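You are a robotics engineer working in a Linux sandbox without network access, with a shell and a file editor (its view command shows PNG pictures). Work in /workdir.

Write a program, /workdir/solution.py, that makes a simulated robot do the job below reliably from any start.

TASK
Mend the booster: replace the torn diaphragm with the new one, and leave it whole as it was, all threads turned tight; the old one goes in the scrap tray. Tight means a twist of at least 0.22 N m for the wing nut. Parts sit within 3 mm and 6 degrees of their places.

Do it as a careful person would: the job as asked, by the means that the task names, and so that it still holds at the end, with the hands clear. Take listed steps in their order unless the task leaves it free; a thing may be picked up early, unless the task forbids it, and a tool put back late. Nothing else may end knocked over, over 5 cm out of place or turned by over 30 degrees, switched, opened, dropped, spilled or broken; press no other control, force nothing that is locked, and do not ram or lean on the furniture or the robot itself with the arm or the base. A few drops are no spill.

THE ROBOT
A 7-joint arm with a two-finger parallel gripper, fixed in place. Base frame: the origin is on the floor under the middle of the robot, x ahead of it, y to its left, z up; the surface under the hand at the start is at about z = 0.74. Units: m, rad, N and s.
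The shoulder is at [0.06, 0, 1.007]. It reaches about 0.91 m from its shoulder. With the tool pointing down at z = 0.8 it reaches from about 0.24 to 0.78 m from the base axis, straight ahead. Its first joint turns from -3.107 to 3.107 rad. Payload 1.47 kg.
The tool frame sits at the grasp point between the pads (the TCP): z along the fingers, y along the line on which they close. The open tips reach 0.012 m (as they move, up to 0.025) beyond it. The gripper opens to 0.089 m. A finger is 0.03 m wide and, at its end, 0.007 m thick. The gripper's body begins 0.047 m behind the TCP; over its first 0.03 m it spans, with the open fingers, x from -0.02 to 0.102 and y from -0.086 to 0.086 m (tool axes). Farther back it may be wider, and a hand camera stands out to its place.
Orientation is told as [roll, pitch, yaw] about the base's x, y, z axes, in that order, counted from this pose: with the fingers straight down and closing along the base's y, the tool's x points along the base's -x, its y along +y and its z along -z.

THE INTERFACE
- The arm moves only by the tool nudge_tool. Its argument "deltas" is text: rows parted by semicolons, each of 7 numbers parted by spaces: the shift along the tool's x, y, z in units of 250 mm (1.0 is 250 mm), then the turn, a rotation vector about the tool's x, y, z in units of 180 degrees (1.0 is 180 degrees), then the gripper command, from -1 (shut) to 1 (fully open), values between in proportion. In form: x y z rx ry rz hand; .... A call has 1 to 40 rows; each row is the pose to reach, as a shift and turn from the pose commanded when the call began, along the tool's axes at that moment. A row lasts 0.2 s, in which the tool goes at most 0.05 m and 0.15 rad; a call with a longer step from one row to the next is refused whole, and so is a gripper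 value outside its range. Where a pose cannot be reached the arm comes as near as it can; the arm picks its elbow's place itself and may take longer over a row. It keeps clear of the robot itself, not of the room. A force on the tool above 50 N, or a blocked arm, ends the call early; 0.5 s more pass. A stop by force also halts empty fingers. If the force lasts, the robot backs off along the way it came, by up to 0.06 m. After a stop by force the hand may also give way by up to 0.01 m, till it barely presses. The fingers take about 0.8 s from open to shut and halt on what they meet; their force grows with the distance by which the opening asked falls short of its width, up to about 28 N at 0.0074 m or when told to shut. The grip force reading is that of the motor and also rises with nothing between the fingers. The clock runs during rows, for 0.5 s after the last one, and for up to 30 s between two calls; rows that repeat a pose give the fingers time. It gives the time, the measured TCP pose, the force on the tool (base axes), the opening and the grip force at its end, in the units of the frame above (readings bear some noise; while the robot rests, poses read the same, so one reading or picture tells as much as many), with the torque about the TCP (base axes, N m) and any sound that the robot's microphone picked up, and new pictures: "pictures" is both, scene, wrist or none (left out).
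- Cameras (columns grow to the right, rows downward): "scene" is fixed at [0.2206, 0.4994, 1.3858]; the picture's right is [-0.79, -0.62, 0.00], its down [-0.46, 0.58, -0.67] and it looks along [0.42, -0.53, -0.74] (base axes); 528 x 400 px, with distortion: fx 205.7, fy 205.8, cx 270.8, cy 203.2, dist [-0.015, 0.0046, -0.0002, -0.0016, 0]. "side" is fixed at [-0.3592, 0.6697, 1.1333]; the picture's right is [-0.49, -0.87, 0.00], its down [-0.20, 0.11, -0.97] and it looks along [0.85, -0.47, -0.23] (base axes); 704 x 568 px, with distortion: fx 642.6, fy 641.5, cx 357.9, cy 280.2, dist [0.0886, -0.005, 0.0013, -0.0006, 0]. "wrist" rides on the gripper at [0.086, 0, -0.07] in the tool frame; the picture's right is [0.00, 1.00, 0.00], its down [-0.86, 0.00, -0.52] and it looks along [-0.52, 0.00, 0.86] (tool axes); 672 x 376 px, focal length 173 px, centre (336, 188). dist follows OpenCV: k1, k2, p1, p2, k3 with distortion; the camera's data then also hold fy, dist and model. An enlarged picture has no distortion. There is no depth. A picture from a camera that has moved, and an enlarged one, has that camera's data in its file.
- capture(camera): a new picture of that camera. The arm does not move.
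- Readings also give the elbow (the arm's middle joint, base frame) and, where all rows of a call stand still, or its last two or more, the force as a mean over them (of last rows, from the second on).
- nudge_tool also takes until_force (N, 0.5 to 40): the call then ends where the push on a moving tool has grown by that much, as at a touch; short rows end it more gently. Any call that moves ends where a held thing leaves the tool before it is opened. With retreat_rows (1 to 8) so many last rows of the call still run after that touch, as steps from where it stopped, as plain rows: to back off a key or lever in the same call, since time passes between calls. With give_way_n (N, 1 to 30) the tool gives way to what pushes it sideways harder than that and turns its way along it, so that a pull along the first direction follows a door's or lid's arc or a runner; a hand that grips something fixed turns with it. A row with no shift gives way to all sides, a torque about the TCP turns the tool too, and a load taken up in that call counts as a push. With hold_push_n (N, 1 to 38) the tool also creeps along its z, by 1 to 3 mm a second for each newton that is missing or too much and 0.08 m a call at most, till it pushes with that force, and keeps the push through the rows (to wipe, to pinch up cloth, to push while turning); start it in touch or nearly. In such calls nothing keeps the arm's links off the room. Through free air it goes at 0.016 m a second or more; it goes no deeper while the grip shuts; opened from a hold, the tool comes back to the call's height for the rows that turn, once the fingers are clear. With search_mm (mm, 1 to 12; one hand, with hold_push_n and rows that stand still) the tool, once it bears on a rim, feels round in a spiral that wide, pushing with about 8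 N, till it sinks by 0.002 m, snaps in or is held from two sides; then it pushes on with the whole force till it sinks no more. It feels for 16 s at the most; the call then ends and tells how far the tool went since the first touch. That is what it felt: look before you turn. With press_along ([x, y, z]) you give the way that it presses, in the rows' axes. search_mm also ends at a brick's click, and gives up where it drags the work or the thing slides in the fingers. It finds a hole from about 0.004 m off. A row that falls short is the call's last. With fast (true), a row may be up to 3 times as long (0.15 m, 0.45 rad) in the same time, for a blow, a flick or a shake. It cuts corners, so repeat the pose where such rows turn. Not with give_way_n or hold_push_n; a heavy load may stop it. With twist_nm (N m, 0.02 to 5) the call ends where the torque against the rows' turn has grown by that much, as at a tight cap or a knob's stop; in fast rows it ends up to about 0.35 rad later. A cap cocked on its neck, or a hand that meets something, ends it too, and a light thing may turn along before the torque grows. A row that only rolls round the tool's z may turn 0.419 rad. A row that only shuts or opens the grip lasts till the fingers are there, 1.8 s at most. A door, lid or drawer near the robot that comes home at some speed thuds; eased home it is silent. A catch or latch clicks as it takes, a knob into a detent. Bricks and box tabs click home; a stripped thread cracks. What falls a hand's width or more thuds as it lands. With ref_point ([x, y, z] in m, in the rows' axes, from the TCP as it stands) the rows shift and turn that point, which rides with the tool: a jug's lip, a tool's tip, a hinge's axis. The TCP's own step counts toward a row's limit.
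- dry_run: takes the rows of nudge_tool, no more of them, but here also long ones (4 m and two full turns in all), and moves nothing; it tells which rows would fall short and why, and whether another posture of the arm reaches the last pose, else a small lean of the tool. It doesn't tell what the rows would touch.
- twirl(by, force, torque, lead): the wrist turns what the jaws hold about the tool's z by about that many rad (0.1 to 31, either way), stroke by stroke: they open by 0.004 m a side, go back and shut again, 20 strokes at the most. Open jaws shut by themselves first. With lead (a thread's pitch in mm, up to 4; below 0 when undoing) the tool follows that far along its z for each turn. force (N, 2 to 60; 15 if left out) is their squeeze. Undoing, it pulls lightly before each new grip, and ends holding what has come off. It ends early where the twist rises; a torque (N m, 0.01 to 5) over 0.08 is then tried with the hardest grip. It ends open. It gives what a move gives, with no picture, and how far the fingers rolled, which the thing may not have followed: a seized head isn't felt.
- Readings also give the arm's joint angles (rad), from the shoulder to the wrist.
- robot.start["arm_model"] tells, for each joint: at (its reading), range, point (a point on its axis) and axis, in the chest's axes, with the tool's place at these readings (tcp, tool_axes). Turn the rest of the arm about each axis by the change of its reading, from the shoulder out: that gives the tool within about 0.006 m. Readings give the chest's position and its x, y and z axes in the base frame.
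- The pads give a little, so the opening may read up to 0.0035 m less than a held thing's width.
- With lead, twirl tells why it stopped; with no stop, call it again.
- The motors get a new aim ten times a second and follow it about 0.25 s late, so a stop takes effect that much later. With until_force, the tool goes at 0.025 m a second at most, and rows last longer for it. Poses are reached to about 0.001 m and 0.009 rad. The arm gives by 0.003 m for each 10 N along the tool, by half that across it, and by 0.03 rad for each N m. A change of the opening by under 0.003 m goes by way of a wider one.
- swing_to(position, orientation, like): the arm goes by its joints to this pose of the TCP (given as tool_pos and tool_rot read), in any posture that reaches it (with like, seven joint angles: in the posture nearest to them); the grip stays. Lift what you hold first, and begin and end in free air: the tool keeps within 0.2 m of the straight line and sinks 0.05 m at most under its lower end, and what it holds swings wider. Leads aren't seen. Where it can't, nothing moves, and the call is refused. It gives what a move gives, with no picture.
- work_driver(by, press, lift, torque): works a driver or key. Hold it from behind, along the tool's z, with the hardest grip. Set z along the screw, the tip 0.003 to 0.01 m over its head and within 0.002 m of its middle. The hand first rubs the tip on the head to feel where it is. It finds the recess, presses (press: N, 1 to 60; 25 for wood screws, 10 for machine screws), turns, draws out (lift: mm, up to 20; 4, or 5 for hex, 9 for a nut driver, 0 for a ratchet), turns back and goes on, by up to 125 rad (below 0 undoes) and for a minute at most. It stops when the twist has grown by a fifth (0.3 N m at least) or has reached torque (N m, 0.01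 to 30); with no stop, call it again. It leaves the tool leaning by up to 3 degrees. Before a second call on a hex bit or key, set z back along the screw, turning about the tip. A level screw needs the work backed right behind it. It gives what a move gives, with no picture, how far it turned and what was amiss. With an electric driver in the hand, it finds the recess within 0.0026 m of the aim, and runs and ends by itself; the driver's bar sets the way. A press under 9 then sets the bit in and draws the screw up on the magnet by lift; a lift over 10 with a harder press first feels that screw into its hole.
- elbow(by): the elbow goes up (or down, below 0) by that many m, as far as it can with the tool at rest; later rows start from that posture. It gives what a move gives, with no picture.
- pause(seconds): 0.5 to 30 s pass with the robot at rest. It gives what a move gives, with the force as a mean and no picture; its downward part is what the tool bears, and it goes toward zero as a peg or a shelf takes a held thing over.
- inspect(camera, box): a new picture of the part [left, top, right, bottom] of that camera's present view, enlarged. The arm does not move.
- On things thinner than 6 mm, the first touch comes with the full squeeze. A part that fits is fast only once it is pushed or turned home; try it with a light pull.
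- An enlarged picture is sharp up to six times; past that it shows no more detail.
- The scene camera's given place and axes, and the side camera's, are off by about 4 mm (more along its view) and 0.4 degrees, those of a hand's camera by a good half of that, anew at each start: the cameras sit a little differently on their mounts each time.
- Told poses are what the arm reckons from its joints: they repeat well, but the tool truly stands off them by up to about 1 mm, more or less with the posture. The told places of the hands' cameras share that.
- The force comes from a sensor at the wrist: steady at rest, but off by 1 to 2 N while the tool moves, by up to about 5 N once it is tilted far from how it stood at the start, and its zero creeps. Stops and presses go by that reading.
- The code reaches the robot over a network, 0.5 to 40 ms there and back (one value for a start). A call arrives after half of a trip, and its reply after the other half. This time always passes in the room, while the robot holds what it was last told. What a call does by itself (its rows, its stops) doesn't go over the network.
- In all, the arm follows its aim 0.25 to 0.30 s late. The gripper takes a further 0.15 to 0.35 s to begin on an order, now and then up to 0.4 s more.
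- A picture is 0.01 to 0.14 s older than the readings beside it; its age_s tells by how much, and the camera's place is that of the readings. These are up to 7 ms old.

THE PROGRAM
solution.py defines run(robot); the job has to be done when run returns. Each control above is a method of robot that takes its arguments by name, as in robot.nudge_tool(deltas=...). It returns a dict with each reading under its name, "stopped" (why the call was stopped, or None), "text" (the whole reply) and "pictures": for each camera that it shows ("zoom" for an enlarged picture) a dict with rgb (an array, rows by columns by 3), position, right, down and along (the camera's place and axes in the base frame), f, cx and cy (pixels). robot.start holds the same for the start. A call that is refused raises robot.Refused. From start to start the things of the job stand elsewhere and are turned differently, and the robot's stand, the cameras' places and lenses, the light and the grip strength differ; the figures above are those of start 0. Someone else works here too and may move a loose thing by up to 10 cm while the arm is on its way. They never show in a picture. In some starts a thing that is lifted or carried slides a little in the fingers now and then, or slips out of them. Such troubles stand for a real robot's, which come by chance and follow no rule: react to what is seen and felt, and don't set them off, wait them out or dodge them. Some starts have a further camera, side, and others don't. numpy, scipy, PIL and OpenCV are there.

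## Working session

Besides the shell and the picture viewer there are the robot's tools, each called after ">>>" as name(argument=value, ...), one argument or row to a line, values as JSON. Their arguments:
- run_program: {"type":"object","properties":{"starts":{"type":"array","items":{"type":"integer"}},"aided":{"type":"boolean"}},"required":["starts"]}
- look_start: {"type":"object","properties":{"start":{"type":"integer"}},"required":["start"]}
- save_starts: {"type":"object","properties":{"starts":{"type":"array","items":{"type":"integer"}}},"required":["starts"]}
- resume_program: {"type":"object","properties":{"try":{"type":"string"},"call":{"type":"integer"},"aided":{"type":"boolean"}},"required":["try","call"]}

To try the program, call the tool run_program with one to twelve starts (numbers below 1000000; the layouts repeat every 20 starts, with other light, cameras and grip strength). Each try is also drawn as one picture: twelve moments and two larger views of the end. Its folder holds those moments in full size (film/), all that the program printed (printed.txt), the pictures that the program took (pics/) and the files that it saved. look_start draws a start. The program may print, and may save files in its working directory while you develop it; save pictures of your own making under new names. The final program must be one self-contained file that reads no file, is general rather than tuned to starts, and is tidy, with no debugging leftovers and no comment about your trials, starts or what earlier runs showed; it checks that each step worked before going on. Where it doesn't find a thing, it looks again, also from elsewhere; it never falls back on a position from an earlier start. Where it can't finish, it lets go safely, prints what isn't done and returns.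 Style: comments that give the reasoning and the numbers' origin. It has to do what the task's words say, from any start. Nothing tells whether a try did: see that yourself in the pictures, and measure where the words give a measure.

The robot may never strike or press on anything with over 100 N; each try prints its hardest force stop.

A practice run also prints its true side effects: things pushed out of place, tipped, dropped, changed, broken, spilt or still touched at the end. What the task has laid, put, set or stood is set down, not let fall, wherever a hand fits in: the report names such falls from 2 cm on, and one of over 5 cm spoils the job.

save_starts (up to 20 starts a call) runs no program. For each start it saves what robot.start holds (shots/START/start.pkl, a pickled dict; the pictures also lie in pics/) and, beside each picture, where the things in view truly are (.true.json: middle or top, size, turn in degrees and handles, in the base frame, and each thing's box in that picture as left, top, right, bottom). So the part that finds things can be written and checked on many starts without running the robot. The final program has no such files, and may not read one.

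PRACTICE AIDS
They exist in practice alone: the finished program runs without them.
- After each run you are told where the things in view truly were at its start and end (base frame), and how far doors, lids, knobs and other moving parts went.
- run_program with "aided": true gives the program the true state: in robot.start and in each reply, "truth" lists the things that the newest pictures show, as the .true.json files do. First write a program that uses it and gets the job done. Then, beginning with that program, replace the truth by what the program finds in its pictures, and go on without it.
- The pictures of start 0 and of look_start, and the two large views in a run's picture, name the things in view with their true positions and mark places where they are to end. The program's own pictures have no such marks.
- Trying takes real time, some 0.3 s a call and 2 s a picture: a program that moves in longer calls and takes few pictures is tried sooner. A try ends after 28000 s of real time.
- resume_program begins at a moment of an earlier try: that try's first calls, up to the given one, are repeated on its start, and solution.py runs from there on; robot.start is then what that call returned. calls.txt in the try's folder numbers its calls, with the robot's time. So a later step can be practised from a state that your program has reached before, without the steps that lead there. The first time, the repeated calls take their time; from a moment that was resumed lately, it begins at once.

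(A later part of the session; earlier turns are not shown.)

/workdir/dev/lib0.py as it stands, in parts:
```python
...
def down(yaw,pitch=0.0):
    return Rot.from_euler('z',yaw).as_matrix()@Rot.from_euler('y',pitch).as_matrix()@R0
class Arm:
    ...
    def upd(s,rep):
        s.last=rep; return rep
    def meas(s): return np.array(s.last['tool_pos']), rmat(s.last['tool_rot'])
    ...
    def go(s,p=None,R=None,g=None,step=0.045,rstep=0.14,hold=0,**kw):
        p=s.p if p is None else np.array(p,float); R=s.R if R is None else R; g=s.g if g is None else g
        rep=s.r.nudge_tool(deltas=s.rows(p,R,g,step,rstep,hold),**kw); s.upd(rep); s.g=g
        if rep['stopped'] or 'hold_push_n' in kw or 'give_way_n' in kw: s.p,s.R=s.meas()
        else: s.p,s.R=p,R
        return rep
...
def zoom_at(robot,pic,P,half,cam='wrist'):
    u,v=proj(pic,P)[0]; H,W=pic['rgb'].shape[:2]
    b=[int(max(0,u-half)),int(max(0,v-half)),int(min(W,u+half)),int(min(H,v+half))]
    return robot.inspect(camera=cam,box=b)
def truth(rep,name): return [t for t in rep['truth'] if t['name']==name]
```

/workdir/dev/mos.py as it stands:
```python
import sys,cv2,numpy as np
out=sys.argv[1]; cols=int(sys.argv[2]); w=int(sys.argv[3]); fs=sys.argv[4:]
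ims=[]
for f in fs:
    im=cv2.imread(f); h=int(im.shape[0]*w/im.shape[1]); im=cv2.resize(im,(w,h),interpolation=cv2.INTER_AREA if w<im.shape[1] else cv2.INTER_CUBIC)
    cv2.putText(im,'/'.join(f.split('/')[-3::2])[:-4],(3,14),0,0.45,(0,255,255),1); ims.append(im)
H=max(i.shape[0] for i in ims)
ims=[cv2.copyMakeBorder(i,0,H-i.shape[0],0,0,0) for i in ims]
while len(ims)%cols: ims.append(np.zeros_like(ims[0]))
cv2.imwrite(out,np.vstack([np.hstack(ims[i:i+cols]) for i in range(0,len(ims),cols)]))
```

View /workdir/v/a.png

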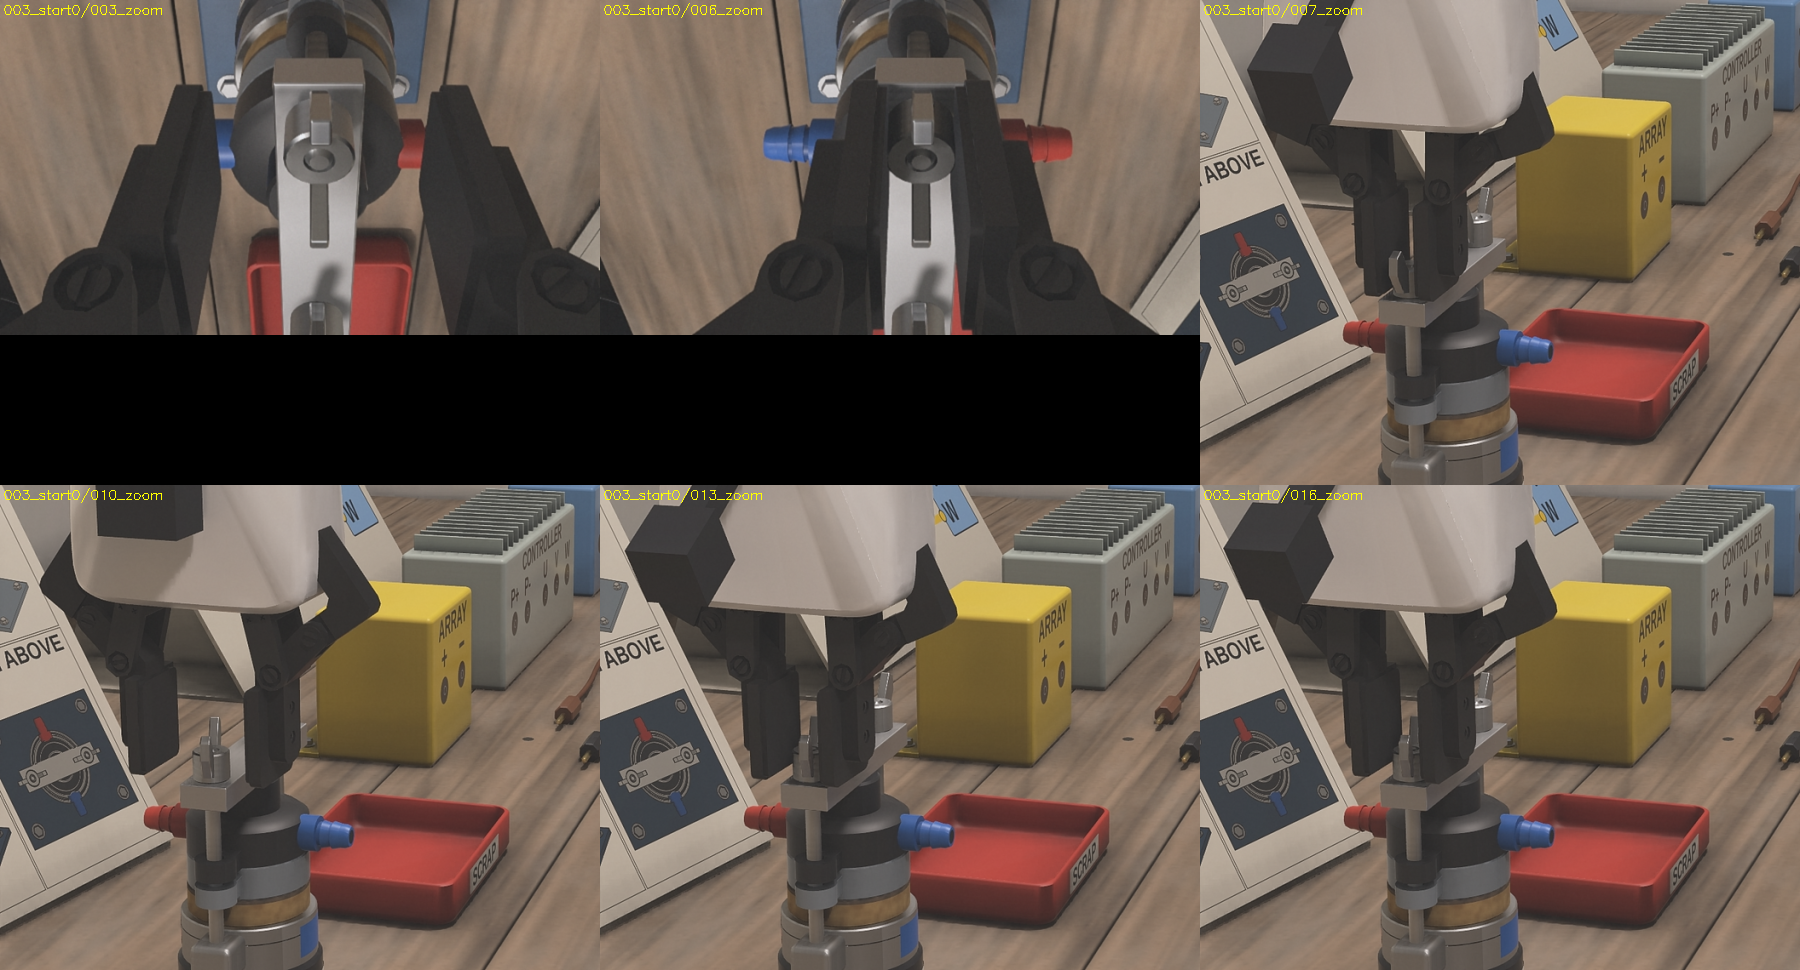

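```bash
cd /workdir; cat >> dev/lib0.py <<'EOF'
def G(w): return float(np.clip(w/0.0888*2-1,-1,1))
def nuts(rep): return [(t['centre'],t['yaw'],t['tilt']) for t in truth(rep,'wing nut')]
def brief(r):
    return 't%.1f p%s rot%s F%s mF%s T%s w%.4f ff%.1f j7 %.2f st=%s'%(r['time'],r['tool_pos'],r['tool_rot'],r['force'],r.get('mean force'),r['wrist_torque'],r['opening'],r['finger_force'],r['joint angles'][6],r['stopped'])+''.join(' ['+l+']' for l in r['text'].split('\n') if not l.split(':')[0] in('time','tool_pos','tool_rot','force','mean force','wrist_torque','opening','finger_force','joint angles','elbow','chest position','chest axes',"joints allow a turn about the tool's z of"))
def fmt(rows): return ';'.join(' '.join('%.6f'%v for v in r) for r in rows)
def roll(a,ang,dz,g,step=0.39,hold=0,pre=0,**kw):
    n=int(np.ceil(abs(ang)/step))
    rows=[[0,0,0,0,0,0,g]]*pre+[[0,0,-dz*k/n/0.25,0,0,ang*k/n/np.pi,g] for k in range(1,n+1)]
    rows+=rows[-1:]*hold
    rep=a.upd(a.r.nudge_tool(deltas=fmt(rows),**kw)); a.g=g
    if rep['stopped'] or 'hold_push_n' in kw: a.p,a.R=a.meas()
    else: a.p=a.p+a.R@np.array([0,0,-dz]); a.R=a.R@Rot.from_euler('z',ang).as_matrix()
    return rep
EOF
cat > dev/e3.py <<'EOF'
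def run(robot):
    a=Arm(robot)
    C=np.array([0.3642,0.3642,0.86]); psi=-np.pi/4; u=np.array([np.cos(psi),np.sin(psi),0])
    N=C-0.036*u
    R=down(psi)
    a.go([N[0],N[1],1.05],R,g=G(0.046))
    r=a.go([N[0],N[1],0.9135],R,hold=2); print(brief(r))
    for k in range(26):
        r=roll(a,np.pi,0,G(0.046),pre=1)
        r=a.go(g=-1,hold=3); print(k,'shut',brief(r))
        if k==0:
            for j in range(8):
                r=roll(a,-np.pi/40,0,-1,hold=2); print('  ',brief(r))
            r=roll(a,-np.pi*32/40,0.0005,-1,hold=2)
        else: r=roll(a,-np.pi,0.0005,-1,hold=3)
        print(k,'turn',brief(r)); f0=r['mean force'][2]
        p=a.p.copy()
        r=a.go(p+[0,0,0.002],hold=3); print(k,'pull',brief(r))
        if r['mean force'][2]>-2.5:
            r=a.go(p+[0,0,0.006],hold=3); print(k,'pull2',brief(r))
            if r['mean force'][2]>-2.5: break
        a.go(p)
        if k%4==0: print(nuts(robot.inspect(camera='side',box=[240,280,340,360])))
    r=a.go(p+[0,0,0.03],pictures='wrist');zoom_at(robot,r['pictures']['wrist'],a.p-[0,0,0.015],40)
    print(nuts(robot.inspect(camera='side',box=[240,260,340,360])))
EOF
cat dev/lib0.py dev/e3.py > solution.py
```

```text
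(no output)
```

>>> run_program(
  starts=[0],
  aided=true,
)

```text
start 0: the program ran to its end; ended at 150 s after 81 calls; force stops 0; side effects: dp nut0 is still touched; picture: runs/004_start0/film.png
truly, at the start (base frame, m): diaphragm middle [0.189, 0.36, 0.749], turned 89.0 degrees; valve plate middle [0.364, 0.364, 0.837], turned -45.0 degrees; pump head middle [0.364, 0.364, 0.86], turned -45.0 degrees; clamp bar middle [0.364, 0.364, 0.881], turned -45.0 degrees; wing nut middle [0.339, 0.39, 0.897], turned -45.0 degrees; wing nut middle [0.39, 0.339, 0.897], turned -45.0 degrees; torn diaphragm middle [0.364, 0.364, 0.821], turned -45.0 degrees; scrap top [0.541, 0.202, 0.744], turned -45.0 degrees
truly, at the end (base frame, m): diaphragm middle [0.189, 0.36, 0.749], turned 89.0 degrees; valve plate middle [0.364, 0.364, 0.837], turned -45.0 degrees; pump head middle [0.364, 0.364, 0.86], turned -45.0 degrees; clamp bar middle [0.364, 0.364, 0.881], turned -45.0 degrees; wing nut middle [0.341, 0.388, 0.933], turned 117.0 degrees; wing nut middle [0.39, 0.339, 0.897], turned -45.0 degrees; torn diaphragm middle [0.364, 0.364, 0.821], turned -45.0 degrees; scrap top [0.541, 0.202, 0.744], turned -45.0 degrees; leaflet middle [0.613, 0.52, 0.873], turned -57.0 degrees; scrap tray middle [0.541, 0.202, 0.752], turned -45.0 degrees
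0.3373, 0.3906, 0.9174] rot[0.0, 0.002, -0.784] F[-3.5, 0.7, 0.6] mF[-3.67, 0.61, 0.81] T[0.05, -0.03, -0.01] w0.0144 ff27.4 j7 -1.38 st=None
8 pull t106.1 p[0.3373, 0.3906, 0.9174] rot[0.0, 0.002, -0.782] F[-2.2, 2.6, -3.3] mF[-2.19, 2.49, -3.04] T[0.0, -0.05, 0.02] w0.0144 ff27.6 j7 -1.38 st=None
[([0.339, 0.39, 0.901], 117.0, 0), ([0.39, 0.339, 0.897], -45.0, 0)]
9 shut t112.1 p[0.3389, 0.3889, 0.9175] rot[0.004, 0.0, 2.353] F[-1.7, -1.8, -0.2] mF[-1.08, -0.93, 0.02] T[-0.04, 0.04, 0.01] w0.0144 ff27.8 j7 1.76 st=None
9 turn t115.0 p[0.3371, 0.3906, 0.918] rot[-0.002, 0.002, -0.778] F[-3.6, 0.4, 0.4] mF[-3.05, 0.99, 0.49] T[0.06, 0.0, 0.01] w0.0144 ff28.4 j7 -1.38 st=None
9 pull t116.4 p[0.3371, 0.3906, 0.918] rot[-0.002, 0.0, -0.778] F[-2.2, 2.0, -3.1] mF[-2.11, 2.15, -3.17] T[0.14, -0.01, 0.03] w0.0144 ff28.1 j7 -1.38 st=None
10 shut t122.2 p[0.3387, 0.3891, 0.9178] rot[0.001, -0.002, 2.356] F[-1.8, -1.6, 0.1] mF[-0.79, -1.26, 0.17] T[-0.09, 0.04, 0.0] w0.0144 ff28.1 j7 1.76 st=None
10 turn t125.2 p[0.3376, 0.3905, 0.9182] rot[-0.003, 0.002, -0.78] F[-3.3, 0.8, 0.2] mF[-3.47, 0.76, 0.43] T[0.02, 0.06, -0.03] w0.0144 ff27.5 j7 -1.37 st=None
10 pull t126.6 p[0.3376, 0.3905, 0.9182] rot[-0.004, 0.0, -0.778] F[-2.5, 2.3, -3.5] mF[-2.41, 2.33, -3.18] T[0.05, -0.05, -0.03] w0.0144 ff27.8 j7 -1.37 st=None
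11 shut t132.4 p[0.3384, 0.3893, 0.9189] rot[0.002, 0.003, 2.354] F[-0.8, -1.0, 0.0] mF[-0.37, -0.49, 0.07] T[0.03, 0.04, 0.0] w0.0144 ff27.6 j7 1.76 st=None
11 turn t135.4 p[0.3378, 0.3903, 0.9192] rot[0.0, 0.004, -0.778] F[-4.2, 1.2, 0.5] mF[-4.21, 1.17, 0.6] T[0.05, 0.02, -0.02] w0.0144 ff27.4 j7 -1.38 st=None
11 pull t136.8 p[0.3378, 0.3903, 0.9192] rot[-0.002, 0.004, -0.777] F[-2.9, 2.8, -3.6] mF[-3.02, 2.97, -3.34] T[0.07, 0.01, 0.0] w0.0144 ff27.8 j7 -1.38 st=None
12 shut t143.3 p[0.3391, 0.3891, 0.9191] rot[0.005, 0.0, 2.351] F[-1.2, -1.4, 0.0] mF[-0.49, -0.57, 0.06] T[-0.01, 0.02, 0.0] w0.0144 ff27.7 j7 1.76 st=None
12 turn t146.3 p[0.3375, 0.3906, 0.9193] rot[0.002, 0.002, -0.78] F[-3.2, 1.4, 0.8] mF[-3.26, 1.41, 0.76] T[0.04, 0.1, 0.0] w0.0144 ff27.6 j7 -1.37 st=None
12 pull t147.7 p[0.3373, 0.3905, 0.9208] rot[0.002, 0.002, -0.78] F[-2.6, 1.9, -0.8] mF[-2.54, 2.18, -0.47] T[0.07, 0.09, 0.0] w0.0144 ff28.3 j7 -1.37 st=None
12 pull2 t149.0 p[0.3386, 0.3896, 0.9252] rot[0.002, 0.0, -0.785] F[-2.1, 0.7, 0.7] mF[-2.29, 1.49, -0.56] T[0.1, 0.09, 0.0] w0.0144 ff28.3 j7 -1.37 st=None
[([0.341, 0.388, 0.933], 117.0, 0), ([0.39, 0.339, 0.897], -45.0, 0)]
```

```bash
cd /workdir; d=$(ls -d runs/* | tail -1); cut -c1-220 $d/printed.txt; python3 dev/mos.py v/a.png 3 600 $d/pics/*zoom*.png
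```

```text
t4.1 p[0.3398, 0.3892, 0.913] rot[0.0, -0.001, -0.785] F[0.0, 0.1, 0.0] mF[0.15, 0.26, -0.58] T[-0.02, -0.01, 0.0] w0.0459 ff0.0 j7 -1.43 st=None
0 shut t8.8 p[0.3388, 0.3889, 0.9132] rot[0.003, 0.002, 2.353] F[-1.9, -2.1, 0.8] mF[-1.26, -1.09, 0.53] T[-0.03, 0.04, -0.01] w0.0147 ff27.7 j7 1.70 st=None
   t10.0 p[0.3385, 0.3894, 0.9132] rot[0.005, 0.0, 2.431] F[-2.7, -2.4, 0.7] mF[-2.58, -2.21, 0.7] T[0.03, 0.0, -0.09] w0.0147 ff28.1 j7 1.62 st=None
   t11.2 p[0.3382, 0.3899, 0.9132] rot[0.005, 0.002, 2.51] F[-2.7, -1.5, 0.7] mF[-2.59, -1.85, 0.8] T[-0.05, 0.05, -0.06] w0.0147 ff27.4 j7 1.54 st=None
   t12.3 p[0.3386, 0.3896, 0.9131] rot[0.002, 0.002, 2.59] F[-2.9, -2.6, 1.0] mF[-2.42, -2.04, 0.64] T[0.02, -0.04, 0.0] w0.0144 ff28.1 j7 1.46 st=None
   t13.5 p[0.3387, 0.3895, 0.9131] rot[0.0, 0.002, 2.67] F[-0.5, 0.0, -0.1] mF[-0.51, -0.01, 0.11] T[0.06, -0.02, -0.08] w0.0144 ff27.8 j7 1.38 st=None
   t14.6 p[0.3387, 0.3895, 0.9131] rot[-0.002, 0.002, 2.739] F[-0.4, 0.4, -0.1] mF[-0.59, 0.14, -0.07] T[-0.01, 0.0, -0.3] w0.0144 ff27.7 j7 1.32 st=None
   t15.8 p[0.3387, 0.3895, 0.9132] rot[-0.002, 0.002, 2.819] F[0.3, 0.0, 0.2] mF[0.2, -0.03, 0.04] T[0.01, 0.06, -0.25] w0.0144 ff27.5 j7 1.24 st=None
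   t17.0 p[0.3387, 0.3896, 0.9132] rot[-0.002, 0.002, 2.895] F[0.3, 0.3, 0.4] mF[0.22, 0.3, 0.22] T[-0.01, 0.03, -0.21] w0.0144 ff28.3 j7 1.16 st=None
   t18.1 p[0.3387, 0.3896, 0.9132] rot[-0.002, 0.001, 2.977] F[-0.2, 0.6, 0.3] mF[-0.15, 0.59, 0.16] T[-0.02, 0.0, -0.14] w0.0144 ff28.0 j7 1.08 st=None
0 turn t20.5 p[0.3373, 0.3904, 0.9137] rot[-0.002, 0.002, -0.779] F[-3.1, 1.4, 0.7] mF[-2.92, 1.53, 0.62] T[0.16, 0.16, -0.03] w0.0144 ff27.8 j7 -1.44 st=None
0 pull t21.8 p[0.3373, 0.3904, 0.9137] rot[-0.002, 0.002, -0.779] F[-2.3, 3.1, -2.9] mF[-2.17, 2.97, -2.82] T[0.18, 0.08, -0.03] w0.0144 ff27.9 j7 -1.44 st=None
[([0.339, 0.39, 0.897], 117.0, 0), ([0.39, 0.339, 0.897], -45.0, 0)]
1 shut t27.8 p[0.3391, 0.3888, 0.9132] rot[0.004, 0.0, 2.354] F[-0.9, -2.1, 0.3] mF[-0.62, -1.08, 0.26] T[-0.01, 0.06, 0.01] w0.0144 ff28.3 j7 1.69 st=None
1 turn t30.7 p[0.3367, 0.3911, 0.9143] rot[-0.004, 0.0, -0.78] F[-3.7, 2.4, -0.1] mF[-3.5, 2.7, 0.19] T[0.12, 0.16, -0.04] w0.0144 ff28.3 j7 -1.43 st=None
1 pull t32.1 p[0.3367, 0.3911, 0.9143] rot[-0.004, 0.0, -0.78] F[-2.7, 3.7, -3.5] mF[-2.68, 4.01, -3.39] T[0.17, 0.14, -0.03] w0.0144 ff28.3 j7 -1.43 st=None
2 shut t38.6 p[0.3391, 0.3888, 0.9139] rot[0.004, 0.003, 2.353] F[0.5, -3.0, 0.6] mF[0.23, -1.57, 0.31] T[0.0, 0.0, 0.01] w0.0144 ff28.0 j7 1.72 st=None
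2 turn t41.5 p[0.3368, 0.3912, 0.9144] rot[0.0, 0.002, -0.775] F[-3.3, 1.9, 0.6] mF[-3.05, 2.03, 0.63] T[0.1, 0.11, -0.02] w0.0144 ff27.4 j7 -1.43 st=None
2 pull t42.9 p[0.3367, 0.3912, 0.9144] rot[0.0, 0.002, -0.773] F[-1.5, 3.9, -3.3] mF[-1.53, 3.89, -3.18] T[0.13, 0.14, 0.0] w0.0144 ff28.2 j7 -1.43 st=None
3 shut t49.0 p[0.3389, 0.3891, 0.9149] rot[0.003, -0.002, 2.356] F[-2.0, -1.6, 0.3] mF[-1.0, -0.99, 0.39] T[-0.05, -0.02, 0.01] w0.0144 ff28.0 j7 1.71 st=None
3 turn t51.9 p[0.3372, 0.3907, 0.9153] rot[-0.004, -0.002, -0.778] F[-4.1, 0.7, 0.5] mF[-3.78, 1.14, 0.33] T[0.08, 0.1, -0.02] w0.0144 ff28.5 j7 -1.41 st=None
3 pull t53.3 p[0.3372, 0.3907, 0.9153] rot[-0.004, -0.002, -0.778] F[-2.5, 2.5, -3.0] mF[-2.57, 2.67, -3.26] T[0.13, 0.1, 0.0] w0.0144 ff27.7 j7 -1.41 st=None
4 shut t59.7 p[0.339, 0.3887, 0.9149] rot[0.002, 0.002, 2.353] F[-1.2, -1.5, 0.1] mF[-0.76, -0.8, 0.26] T[0.0, 0.04, 0.0] w0.0144 ff27.5 j7 1.73 st=None
4 turn t62.6 p[0.337, 0.391, 0.9152] rot[-0.002, 0.002, -0.782] F[-4.6, 1.9, 0.3] mF[-4.2, 1.96, 0.29] T[0.14, 0.11, -0.02] w0.0144 ff27.9 j7 -1.40 st=None
4 pull t64.0 p[0.337, 0.391, 0.9153] rot[-0.002, 0.002, -0.782] F[-3.2, 3.6, -3.3] mF[-3.04, 3.7, -3.36] T[0.17, 0.1, -0.02] w0.0144 ff28.7 j7 -1.40 st=None
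[([0.339, 0.39, 0.899], 118.0, 0), ([0.39, 0.339, 0.897], -45.0, 0)]
5 shut t70.4 p[0.3391, 0.3888, 0.9154] rot[0.0, -0.002, 2.351] F[-0.8, -1.0, 0.4] mF[-0.49, -0.71, 0.42] T[-0.01, 0.02, 0.0] w0.0144 ff28.4 j7 1.74 st=None
5 turn t73.4 p[0.337, 0.3907, 0.9157] rot[0.0, 0.005, -0.78] F[-4.9, 1.9, 1.0] mF[-4.68, 1.79, 0.73] T[0.04, -0.02, -0.03] w0.0144 ff27.7 j7 -1.40 st=None
5 pull t74.7 p[0.337, 0.3907, 0.9158] rot[-0.002, 0.003, -0.78] F[-2.2, 2.5, -2.7] mF[-2.49, 2.65, -2.79] T[0.07, 0.01, 0.01] w0.0144 ff27.5 j7 -1.40 st=None
6 shut t80.6 p[0.3387, 0.3892, 0.9162] rot[0.003, 0.005, 2.352] F[-1.8, -1.7, -0.2] mF[-1.0, -1.15, 0.01] T[-0.01, 0.1, 0.01] w0.0144 ff28.2 j7 1.75 st=None
6 turn t83.6 p[0.3372, 0.3904, 0.9167] rot[0.0, 0.004, -0.782] F[-4.0, 0.6, 0.5] mF[-3.96, 0.74, 0.41] T[0.1, 0.04, -0.01] w0.0144 ff27.9 j7 -1.39 st=None
6 pull t84.9 p[0.3372, 0.3903, 0.9167] rot[0.0, 0.002, -0.78] F[-2.8, 2.2, -3.4] mF[-2.8, 2.24, -3.15] T[0.12, -0.02, 0.02] w0.0144 ff27.2 j7 -1.39 st=None
7 shut t91.2 p[0.3392, 0.3889, 0.9164] rot[0.005, 0.003, 2.354] F[-1.0, -2.5, 0.2] mF[-0.82, -1.58, 0.29] T[-0.02, 0.07, -0.01] w0.0144 ff27.7 j7 1.75 st=None
7 turn t94.2 p[0.3369, 0.391, 0.917] rot[0.0, 0.0, -0.78] F[-3.8, 2.4, 0.3] mF[-3.97, 2.18, 0.6] T[0.16, 0.13, -0.01] w0.0144 ff27.7 j7 -1.38 st=None
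7 pull t95.5 p[0.337, 0.391, 0.917] rot[-0.002, 0.002, -0.778] F[-3.1, 4.1, -3.1] mF[-2.9, 4.1, -3.21] T[0.1, -0.04, -0.01] w0.0144 ff27.8 j7 -1.38 st=None
8 shut t101.8 p[0.3388, 0.389, 0.9167] rot[0.003, 0.002, 2.355] F[-1.3, -2.0, 0.4] mF[-0.81, -1.27, 0.22] T[-0.05, 0.06, 0.02] w0.0144 ff27.7 j7 1.76 st=None
8 turn t104.8 p[0.3373, 0.3906, 0.9174] rot[0.0, 0.002, -0.784] F[-3.5, 0.7, 0.6] mF[-3.67, 0.61, 0.81] T[0.05, -0.03, -0.01] w0.0144 ff27.4 j7 -1.38 st=None
8 pull t106.1 p[0.3373, 0.3906, 0.9174] rot[0.0, 0.002, -0.782] F[-2.2, 2.6, -3.3] mF[-2.19, 2.49, -3.04] T[0.0, -0.05, 0.02] w0.0144 ff27.6 j7 -1.38 st=None
[([0.339, 0.39, 0.901], 117.0, 0), ([0.39, 0.339, 0.897], -45.0, 0)]
9 shut t112.1 p[0.3389, 0.3889, 0.9175] rot[0.004, 0.0, 2.353] F[-1.7, -1.8, -0.2] mF[-1.08, -0.93, 0.02] T[-0.04, 0.04, 0.01] w0.0144 ff27.8 j7 1.76 st=None
9 turn t115.0 p[0.3371, 0.3906, 0.918] rot[-0.002, 0.002, -0.778] F[-3.6, 0.4, 0.4] mF[-3.05, 0.99, 0.49] T[0.06, 0.0, 0.01] w0.0144 ff28.4 j7 -1.38 st=None
9 pull t116.4 p[0.3371, 0.3906, 0.918] rot[-0.002, 0.0, -0.778] F[-2.2, 2.0, -3.1] mF[-2.11, 2.15, -3.17] T[0.14, -0.01, 0.03] w0.0144 ff28.1 j7 -1.38 st=None
10 shut t122.2 p[0.3387, 0.3891, 0.9178] rot[0.001, -0.002, 2.356] F[-1.8, -1.6, 0.1] mF[-0.79, -1.26, 0.17] T[-0.09, 0.04, 0.0] w0.0144 ff28.1 j7 1.76 st=None
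10 turn t125.2 p[0.3376, 0.3905, 0.9182] rot[-0.003, 0.002, -0.78] F[-3.3, 0.8, 0.2] mF[-3.47, 0.76, 0.43] T[0.02, 0.06, -0.03] w0.0144 ff27.5 j7 -1.37 st=None
10 pull t126.6 p[0.3376, 0.3905, 0.9182] rot[-0.004, 0.0, -0.778] F[-2.5, 2.3, -3.5] mF[-2.41, 2.33, -3.18] T[0.05, -0.05, -0.03] w0.0144 ff27.8 j7 -1.37 st=None
11 shut t132.4 p[0.3384, 0.3893, 0.9189] rot[0.002, 0.003, 2.354] F[-0.8, -1.0, 0.0] mF[-0.37, -0.49, 0.07] T[0.03, 0.04, 0.0] w0.0144 ff27.6 j7 1.76 st=None
11 turn t135.4 p[0.3378, 0.3903, 0.9192] rot[0.0, 0.004, -0.778] F[-4.2, 1.2, 0.5] mF[-4.21, 1.17, 0.6] T[0.05, 0.02, -0.02] w0.0144 ff27.4 j7 -1.38 st=None
11 pull t136.8 p[0.3378, 0.3903, 0.9192] rot[-0.002, 0.004, -0.777] F[-2.9, 2.8, -3.6] mF[-3.02, 2.97, -3.34] T[0.07, 0.01, 0.0] w0.0144 ff27.8 j7 -1.38 st=None
12 shut t143.3 p[0.3391, 0.3891, 0.9191] rot[0.005, 0.0, 2.351] F[-1.2, -1.4, 0.0] mF[-0.49, -0.57, 0.06] T[-0.01, 0.02, 0.0] w0.0144 ff27.7 j7 1.76 st=None
12 turn t146.3 p[0.3375, 0.3906, 0.9193] rot[0.002, 0.002, -0.78] F[-3.2, 1.4, 0.8] mF[-3.26, 1.41, 0.76] T[0.04, 0.1, 0.0] w0.0144 ff27.6 j7 -1.37 st=None
12 pull t147.7 p[0.3373, 0.3905, 0.9208] rot[0.002, 0.002, -0.78] F[-2.6, 1.9, -0.8] mF[-2.54, 2.18, -0.47] T[0.07, 0.09, 0.0] w0.0144 ff28.3 j7 -1.37 st=None
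12 pull2 t149.0 p[0.3386, 0.3896, 0.9252] rot[0.002, 0.0, -0.785] F[-2.1, 0.7, 0.7] mF[-2.29, 1.49, -0.56] T[0.1, 0.09, 0.0] w0.0144 ff28.3 j7 -1.37 st=None
[([0.341, 0.388, 0.933], 117.0, 0), ([0.39, 0.339, 0.897], -45.0, 0)]
```

View /workdir/v/a.png

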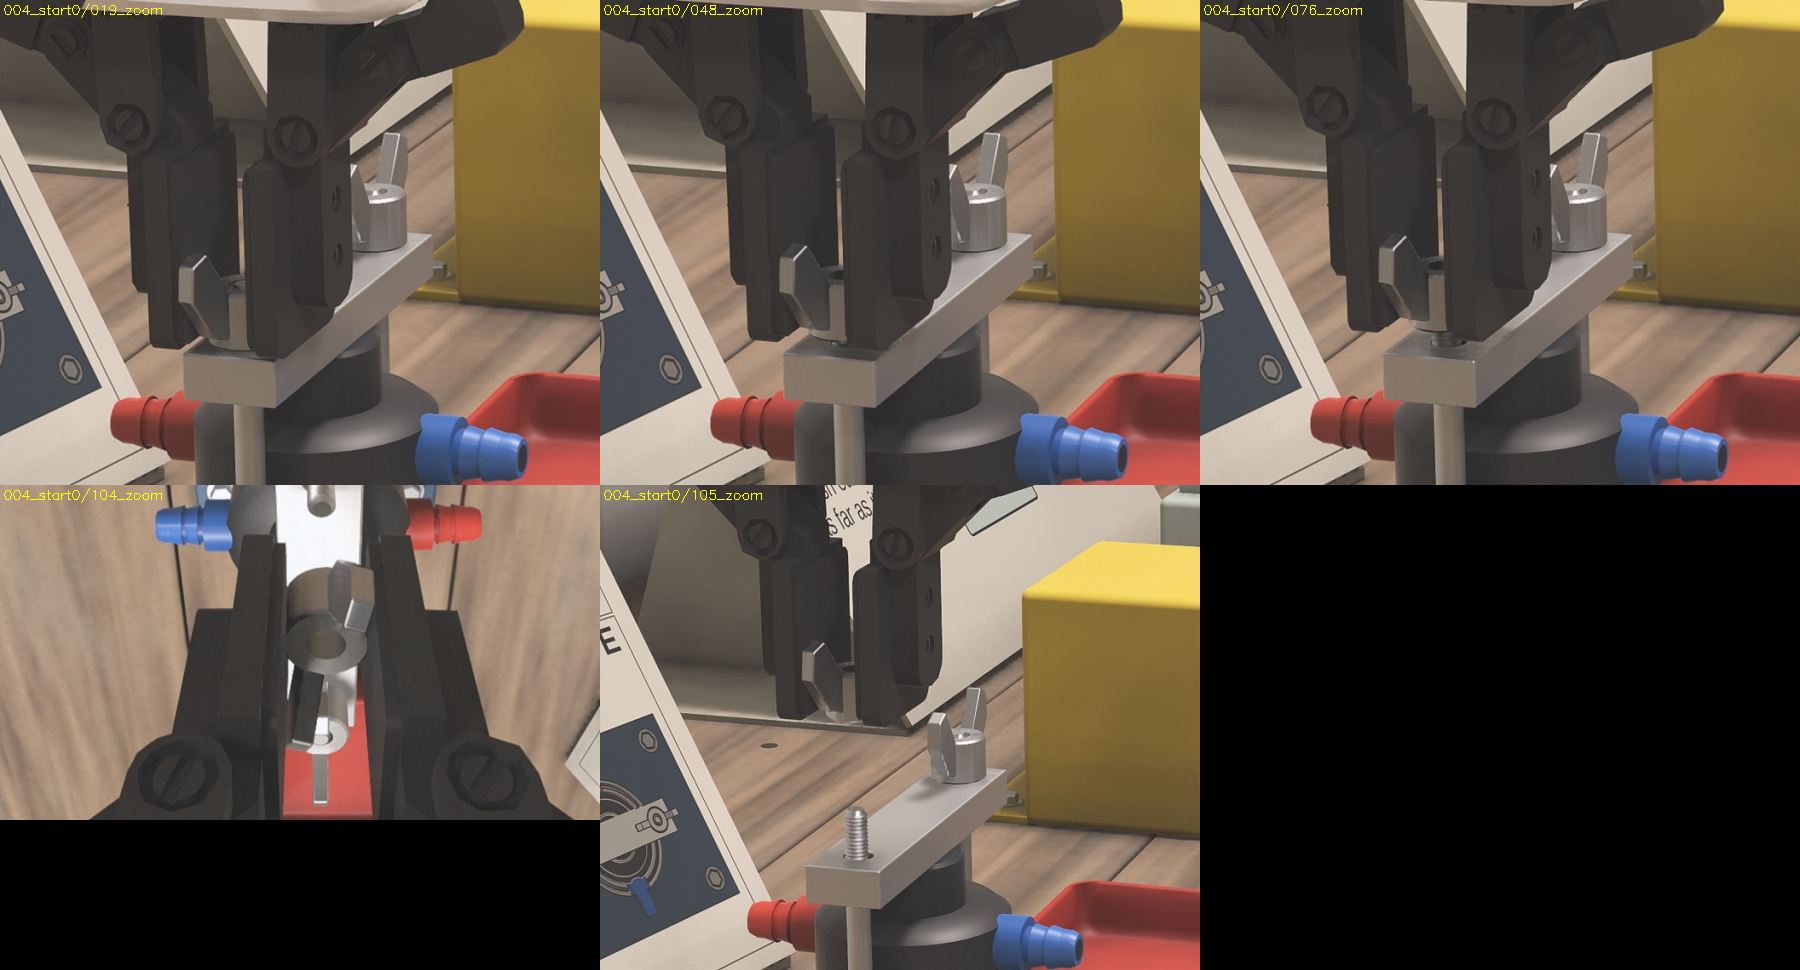

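```bash
cd /workdir; cat > dev/ortho_starts.py <<'EOF'
import pickle,json,glob,cv2,numpy as np
def proj(pic,P):
    d=P-pic['position']; z=np.maximum(d@pic['along'],1e-3); x=d@pic['right']/z; y=d@pic['down']/z
    if 'dist' in pic:
        k1,k2,p1,p2,k3=pic['dist']; r=np.minimum(x*x+y*y,4); s=1+k1*r+k2*r*r+k3*r**3
        x,y=x*s+2*p1*x*y+p2*(r+2*x*x),y*s+p1*(r+2*y*y)+2*p2*x*y
    return pic['cx']+pic['f']*x,pic['cy']+pic.get('fy',pic['f'])*y
ims=[]
for s in [0,5,6,7,12,14,16,19,13]:
    d=pickle.load(open(f'shots/{s}/start.pkl','rb'))
    t=[t for t in json.load(open(f'shots/{s}/pics/000_side.true.json'))['things'] if t['name']=='clamp bar'][0]
    c=np.array(t['centre']); a=np.radians(t['yaw']); u=np.array([np.cos(a),np.sin(a),0]); n=np.array([-u[1],u[0],0]); c[2]=0.74
    U,N=np.meshgrid(np.arange(-0.5,0.6,0.002),np.arange(0.45,-0.3,-0.002))
    P=c+U[...,None]*u+N[...,None]*n
    x,y=proj(d['pictures']['scene'],P)
    im=cv2.remap(d['pictures']['scene']['rgb'],x.astype('f4'),y.astype('f4'),cv2.INTER_CUBIC)[:,:,::-1].copy()
    for k in np.arange(-0.5,0.6,0.1):
        for j in np.arange(-0.3,0.45,0.1): cv2.circle(im,(int(round((k+0.5)/0.002)),int(round((0.45-j)/0.002))),1 if abs(k)+abs(j)>1e-6 else 4,(0,255,255),-1)
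    cv2.putText(im,str(s),(5,25),0,0.9,(255,255,0),2); ims.append(im)
cv2.imwrite('v/a.png',np.vstack([np.hstack(ims[i:i+3]) for i in (0,3,6)]))
for s in range(20):
    th={}
    for f in glob.glob(f'shots/{s}/pics/*.true.json'):
        for t in json.load(open(f))['things']: th[t['name']]=t
    t=th['clamp bar']; c=np.array(t['centre']); a=np.radians(t['yaw']); u=np.array([np.cos(a),np.sin(a),0]); n=np.array([-u[1],u[0],0])
    f=lambda p:np.round([(np.array(p)-c)@u,(np.array(p)-c)@n],3)
    print(s,'dia',f(th['diaphragm']['centre']),'tray',f(th['scrap']['top']),'robot',f([0.06,0,0]),'leaf',f(th['leaflet']['centre']) if 'leaflet' in th else '')
EOF
python3 dev/ortho_starts.py
```

```text
0 dia [-0.121 -0.127] tray [0.24  0.011] robot [ 0.042 -0.472] leaf 
1 dia [ 0.12  -0.068] tray [0.24 0.01] robot [ 0.042 -0.573] leaf 
2 dia [-0.206 -0.112] tray [0.24 0.01] robot [ 0.043 -0.523] leaf 
3 dia [-0.011 -0.135] tray [0.24 0.01] robot [-0.1   -0.505] leaf 
4 dia [ 0.047 -0.109] tray [0.24 0.01] robot [-0.1   -0.555] leaf 
5 dia [-0.024 -0.134] tray [0.24 0.01] robot [-0.057 -0.473] leaf 
6 dia [-0.192  0.086] tray [0.24  0.011] robot [-0.058 -0.472] leaf 
7 dia [ 0.128 -0.022] tray [0.24  0.011] robot [ 0.042 -0.472] leaf [0.133 0.197]
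8 dia [ 0.008 -0.134] tray [0.24 0.01] robot [-0.107 -0.573] leaf 
9 dia [ 0.001 -0.127] tray [0.24  0.011] robot [-0.008 -0.523] leaf 
10 dia [-0.161  0.062] tray [0.24 0.01] robot [-0.057 -0.623] leaf 
11 dia [-0.062 -0.109] tray [0.24  0.011] robot [ 0.042 -0.472] leaf 
12 dia [-0.071 -0.121] tray [0.24 0.01] robot [-0.057 -0.623] leaf 
13 dia [0.102 0.012] tray [0.24 0.01] robot [-0.    -0.605] leaf 
14 dia [-0.051 -0.11 ] tray [0.24 0.01] robot [-0.057 -0.523] leaf [-0.081  0.21 ]
15 dia [0.104 0.094] tray [0.24 0.01] robot [ 0.042 -0.573] leaf 
16 dia [-0.22  -0.037] tray [0.24 0.01] robot [ 0.2   -0.555] leaf 
17 dia [-0.082  0.123] tray [0.24 0.01] robot [ 0.35  -0.405] leaf 
18 dia [0.107 0.042] tray [0.24  0.011] robot [-0.008 -0.523] leaf 
19 dia [-0.148 -0.098] tray [0.127 0.004] robot [-0.058 -0.573] leaf 
```

View /workdir/v/a.png

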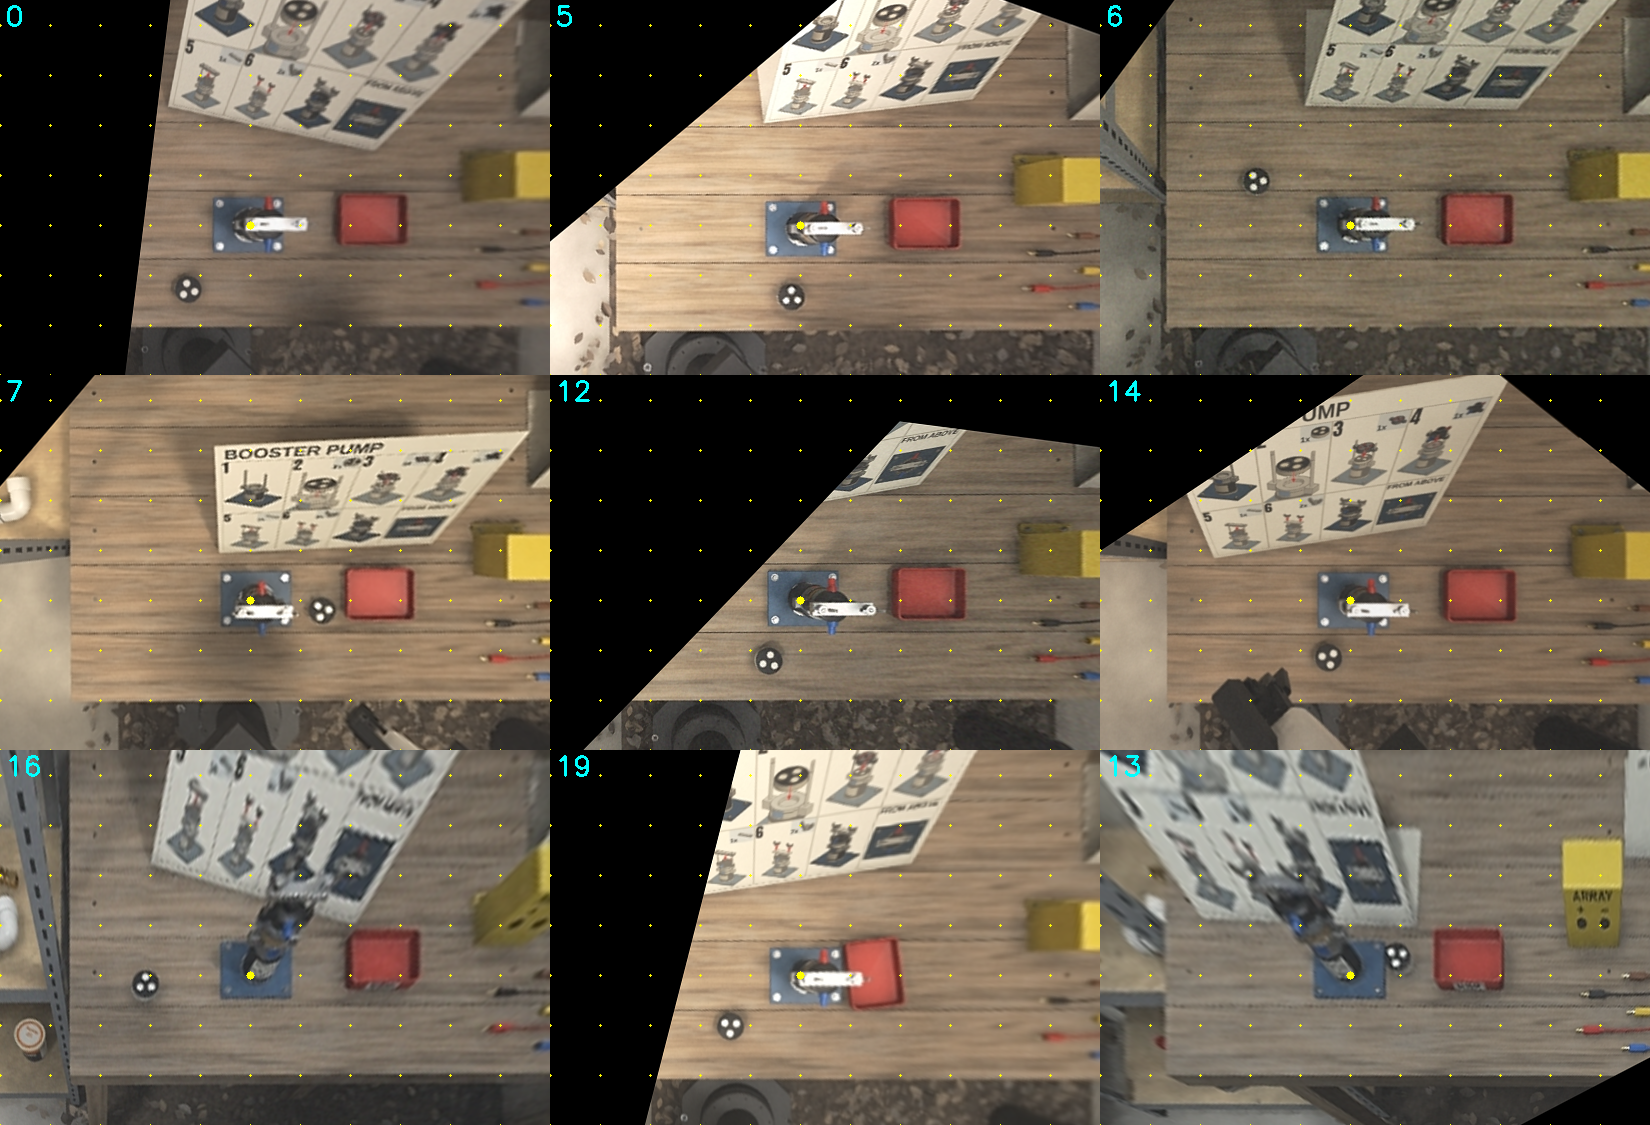

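```bash
cd /workdir; cat >> dev/lib0.py <<'EOF'
Z=np.array([0,0,1.])
def tip(w): return 0.012+np.sqrt(0.055**2-(0.035465-(0.0888-w)/2)**2)-0.042039
def stroke(a,sign,dz,hold=2,**kw):
    # open, back half a turn, shut, forward
    go=G(0.046); rows=[[0,0,0,0,0,0,go]]
    rows+=[[0,0,0,0,0,-sign*k/8,go] for k in range(1,9)]
    rows+=[[0,0,0,0,0,-sign,go],[0,0,0,0,0,-sign,-1]]
    rows+=[[0,0,-dz*k/8/0.25,0,0,-sign*(1-k/8),-1] for k in range(1,9)]
    rows+=rows[-1:]*hold
    r=a.upd(a.r.nudge_tool(deltas=fmt(rows),**kw)); a.g=-1; a.p=a.p+Z*dz
    return r
def cam_over(a,P,h,yaw,half,g=None):
    R=down(yaw); p=np.array(P)+Z*h-R@np.array([0.086,0,-0.07])
    r=a.go(p,R,g=g,hold=1,pictures='wrist'); return zoom_at(a.r,r['pictures']['wrist'],P,half)
def place(a,z,extra=0.004):
    a.go([a.p[0],a.p[1],z+0.004]); r=a.go([a.p[0],a.p[1],z-extra],step=0.001,until_force=4); print('  place',brief(r)); return r
def tr(r): return [(t['name'],t.get('centre'),t['yaw'],t.get('tilt')) for t in r['truth'] if t['name'] not in('scrap','leaflet')]
EOF
cat > dev/e4.py <<'EOF'
def run(robot):
    a=Arm(robot)
    C=np.array([0.3640,0.3644,0.]); psi=-np.pi/4; u=np.array([np.cos(psi),np.sin(psi),0]); n=np.array([-u[1],u[0],0])
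    W=lambda x,y,z:C+x*u+y*n+z*Z
    R=down(psi)
    def inhand(half=50):
        r=a.go(hold=1,pictures='wrist'); r=zoom_at(robot,r['pictures']['wrist'],a.p-[0,0,0.02],half); print('  inhand',brief(a.last),tr(r))
    a.go(W(0,0,1.05),R,g=G(0.046))
    cam_over(a,W(0,0,0.886),0.14,psi,70)
    for s,park in((-1,(0.0,-0.14)),(1,(0.06,-0.14))):
        a.go(W(s*0.036,0,0.95),R,g=G(0.046)); a.go(W(s*0.036,0,0.9135),R,hold=1)
        for k in range(20):
            r=stroke(a,-1,0.0005)
            if k<2 or k>10: print(k,brief(r))
            if k>=11:
                p=a.p.copy(); r=a.go(p+Z*0.004,hold=2); print('  pull',brief(r))
                if r['tool_pos'][2]>p[2]+0.002: break
                a.go(p)
        a.go([a.p[0],a.p[1],0.95]); inhand(32)
        a.go(W(*park,0.95)); place(a,0.74+0.0275); a.go(g=G(0.046)); a.go(W(*park,0.85))
        print(tr(cam_over(a,W(*park,0.752),0.13,psi,32))); a.go([a.p[0],a.p[1],0.96])
    for name,zb,zt,w,park in(('bar',0.876,0.8775,0.02,(0.16,-0.14)),('head',0.844,0.868,0.026,(0.28,-0.13)),('plate',0.830,0.832,0.052,(-0.2,-0.0)),('dia',0.812,0.821,0.052,(0.24,0.01))):
        cam_over(a,W(0,0,zt),0.14,psi,70,g=G(w+0.02))
        cam_over(a,W(-0.09,0,zt),0.14,psi,10); zoom_at(robot,a.last['pictures']['wrist'],W(0,0,zt),50)
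        robot.inspect(camera='side',box=[234,295,354,405])
        a.go(W(0,0,0.95)); r=a.go(W(0,0,zt+tip(w)),hold=1); print(name,brief(r))
        r=a.go(g=-1,hold=2); print(name,brief(r)); inhand(60)
        r=a.go(W(0,0,0.91+zt-zb+tip(w)),step=0.006,until_force=10); print(name,'lift',brief(r)); inhand(60)
        robot.inspect(camera='side',box=[234,250,354,360])
        a.go(W(*park,a.p[2])); place(a,0.74+(0.004 if name=='dia' else 0)+zt-zb+tip(w)); a.go(g=G(w+0.02)); a.go(W(*park,0.86))
        print(tr(cam_over(a,W(*park,0.755),0.14,psi,70))); a.go([a.p[0],a.p[1],0.96])
    cam_over(a,W(0,0,0.88),0.14,psi,70)
    cam_over(a,W(-0.09,0,0.86),0.16,psi,10); zoom_at(robot,a.last['pictures']['wrist'],W(0,0,0.85),50)
    robot.inspect(camera='side',box=[234,295,354,405])
    a.go(W(-0.2,-0.127,0.96))
    cam_over(a,[0.189,0.36,0.758],0.14,psi,45)
EOF
cat dev/lib0.py dev/e4.py > solution.py
```

```text
(no output)
```

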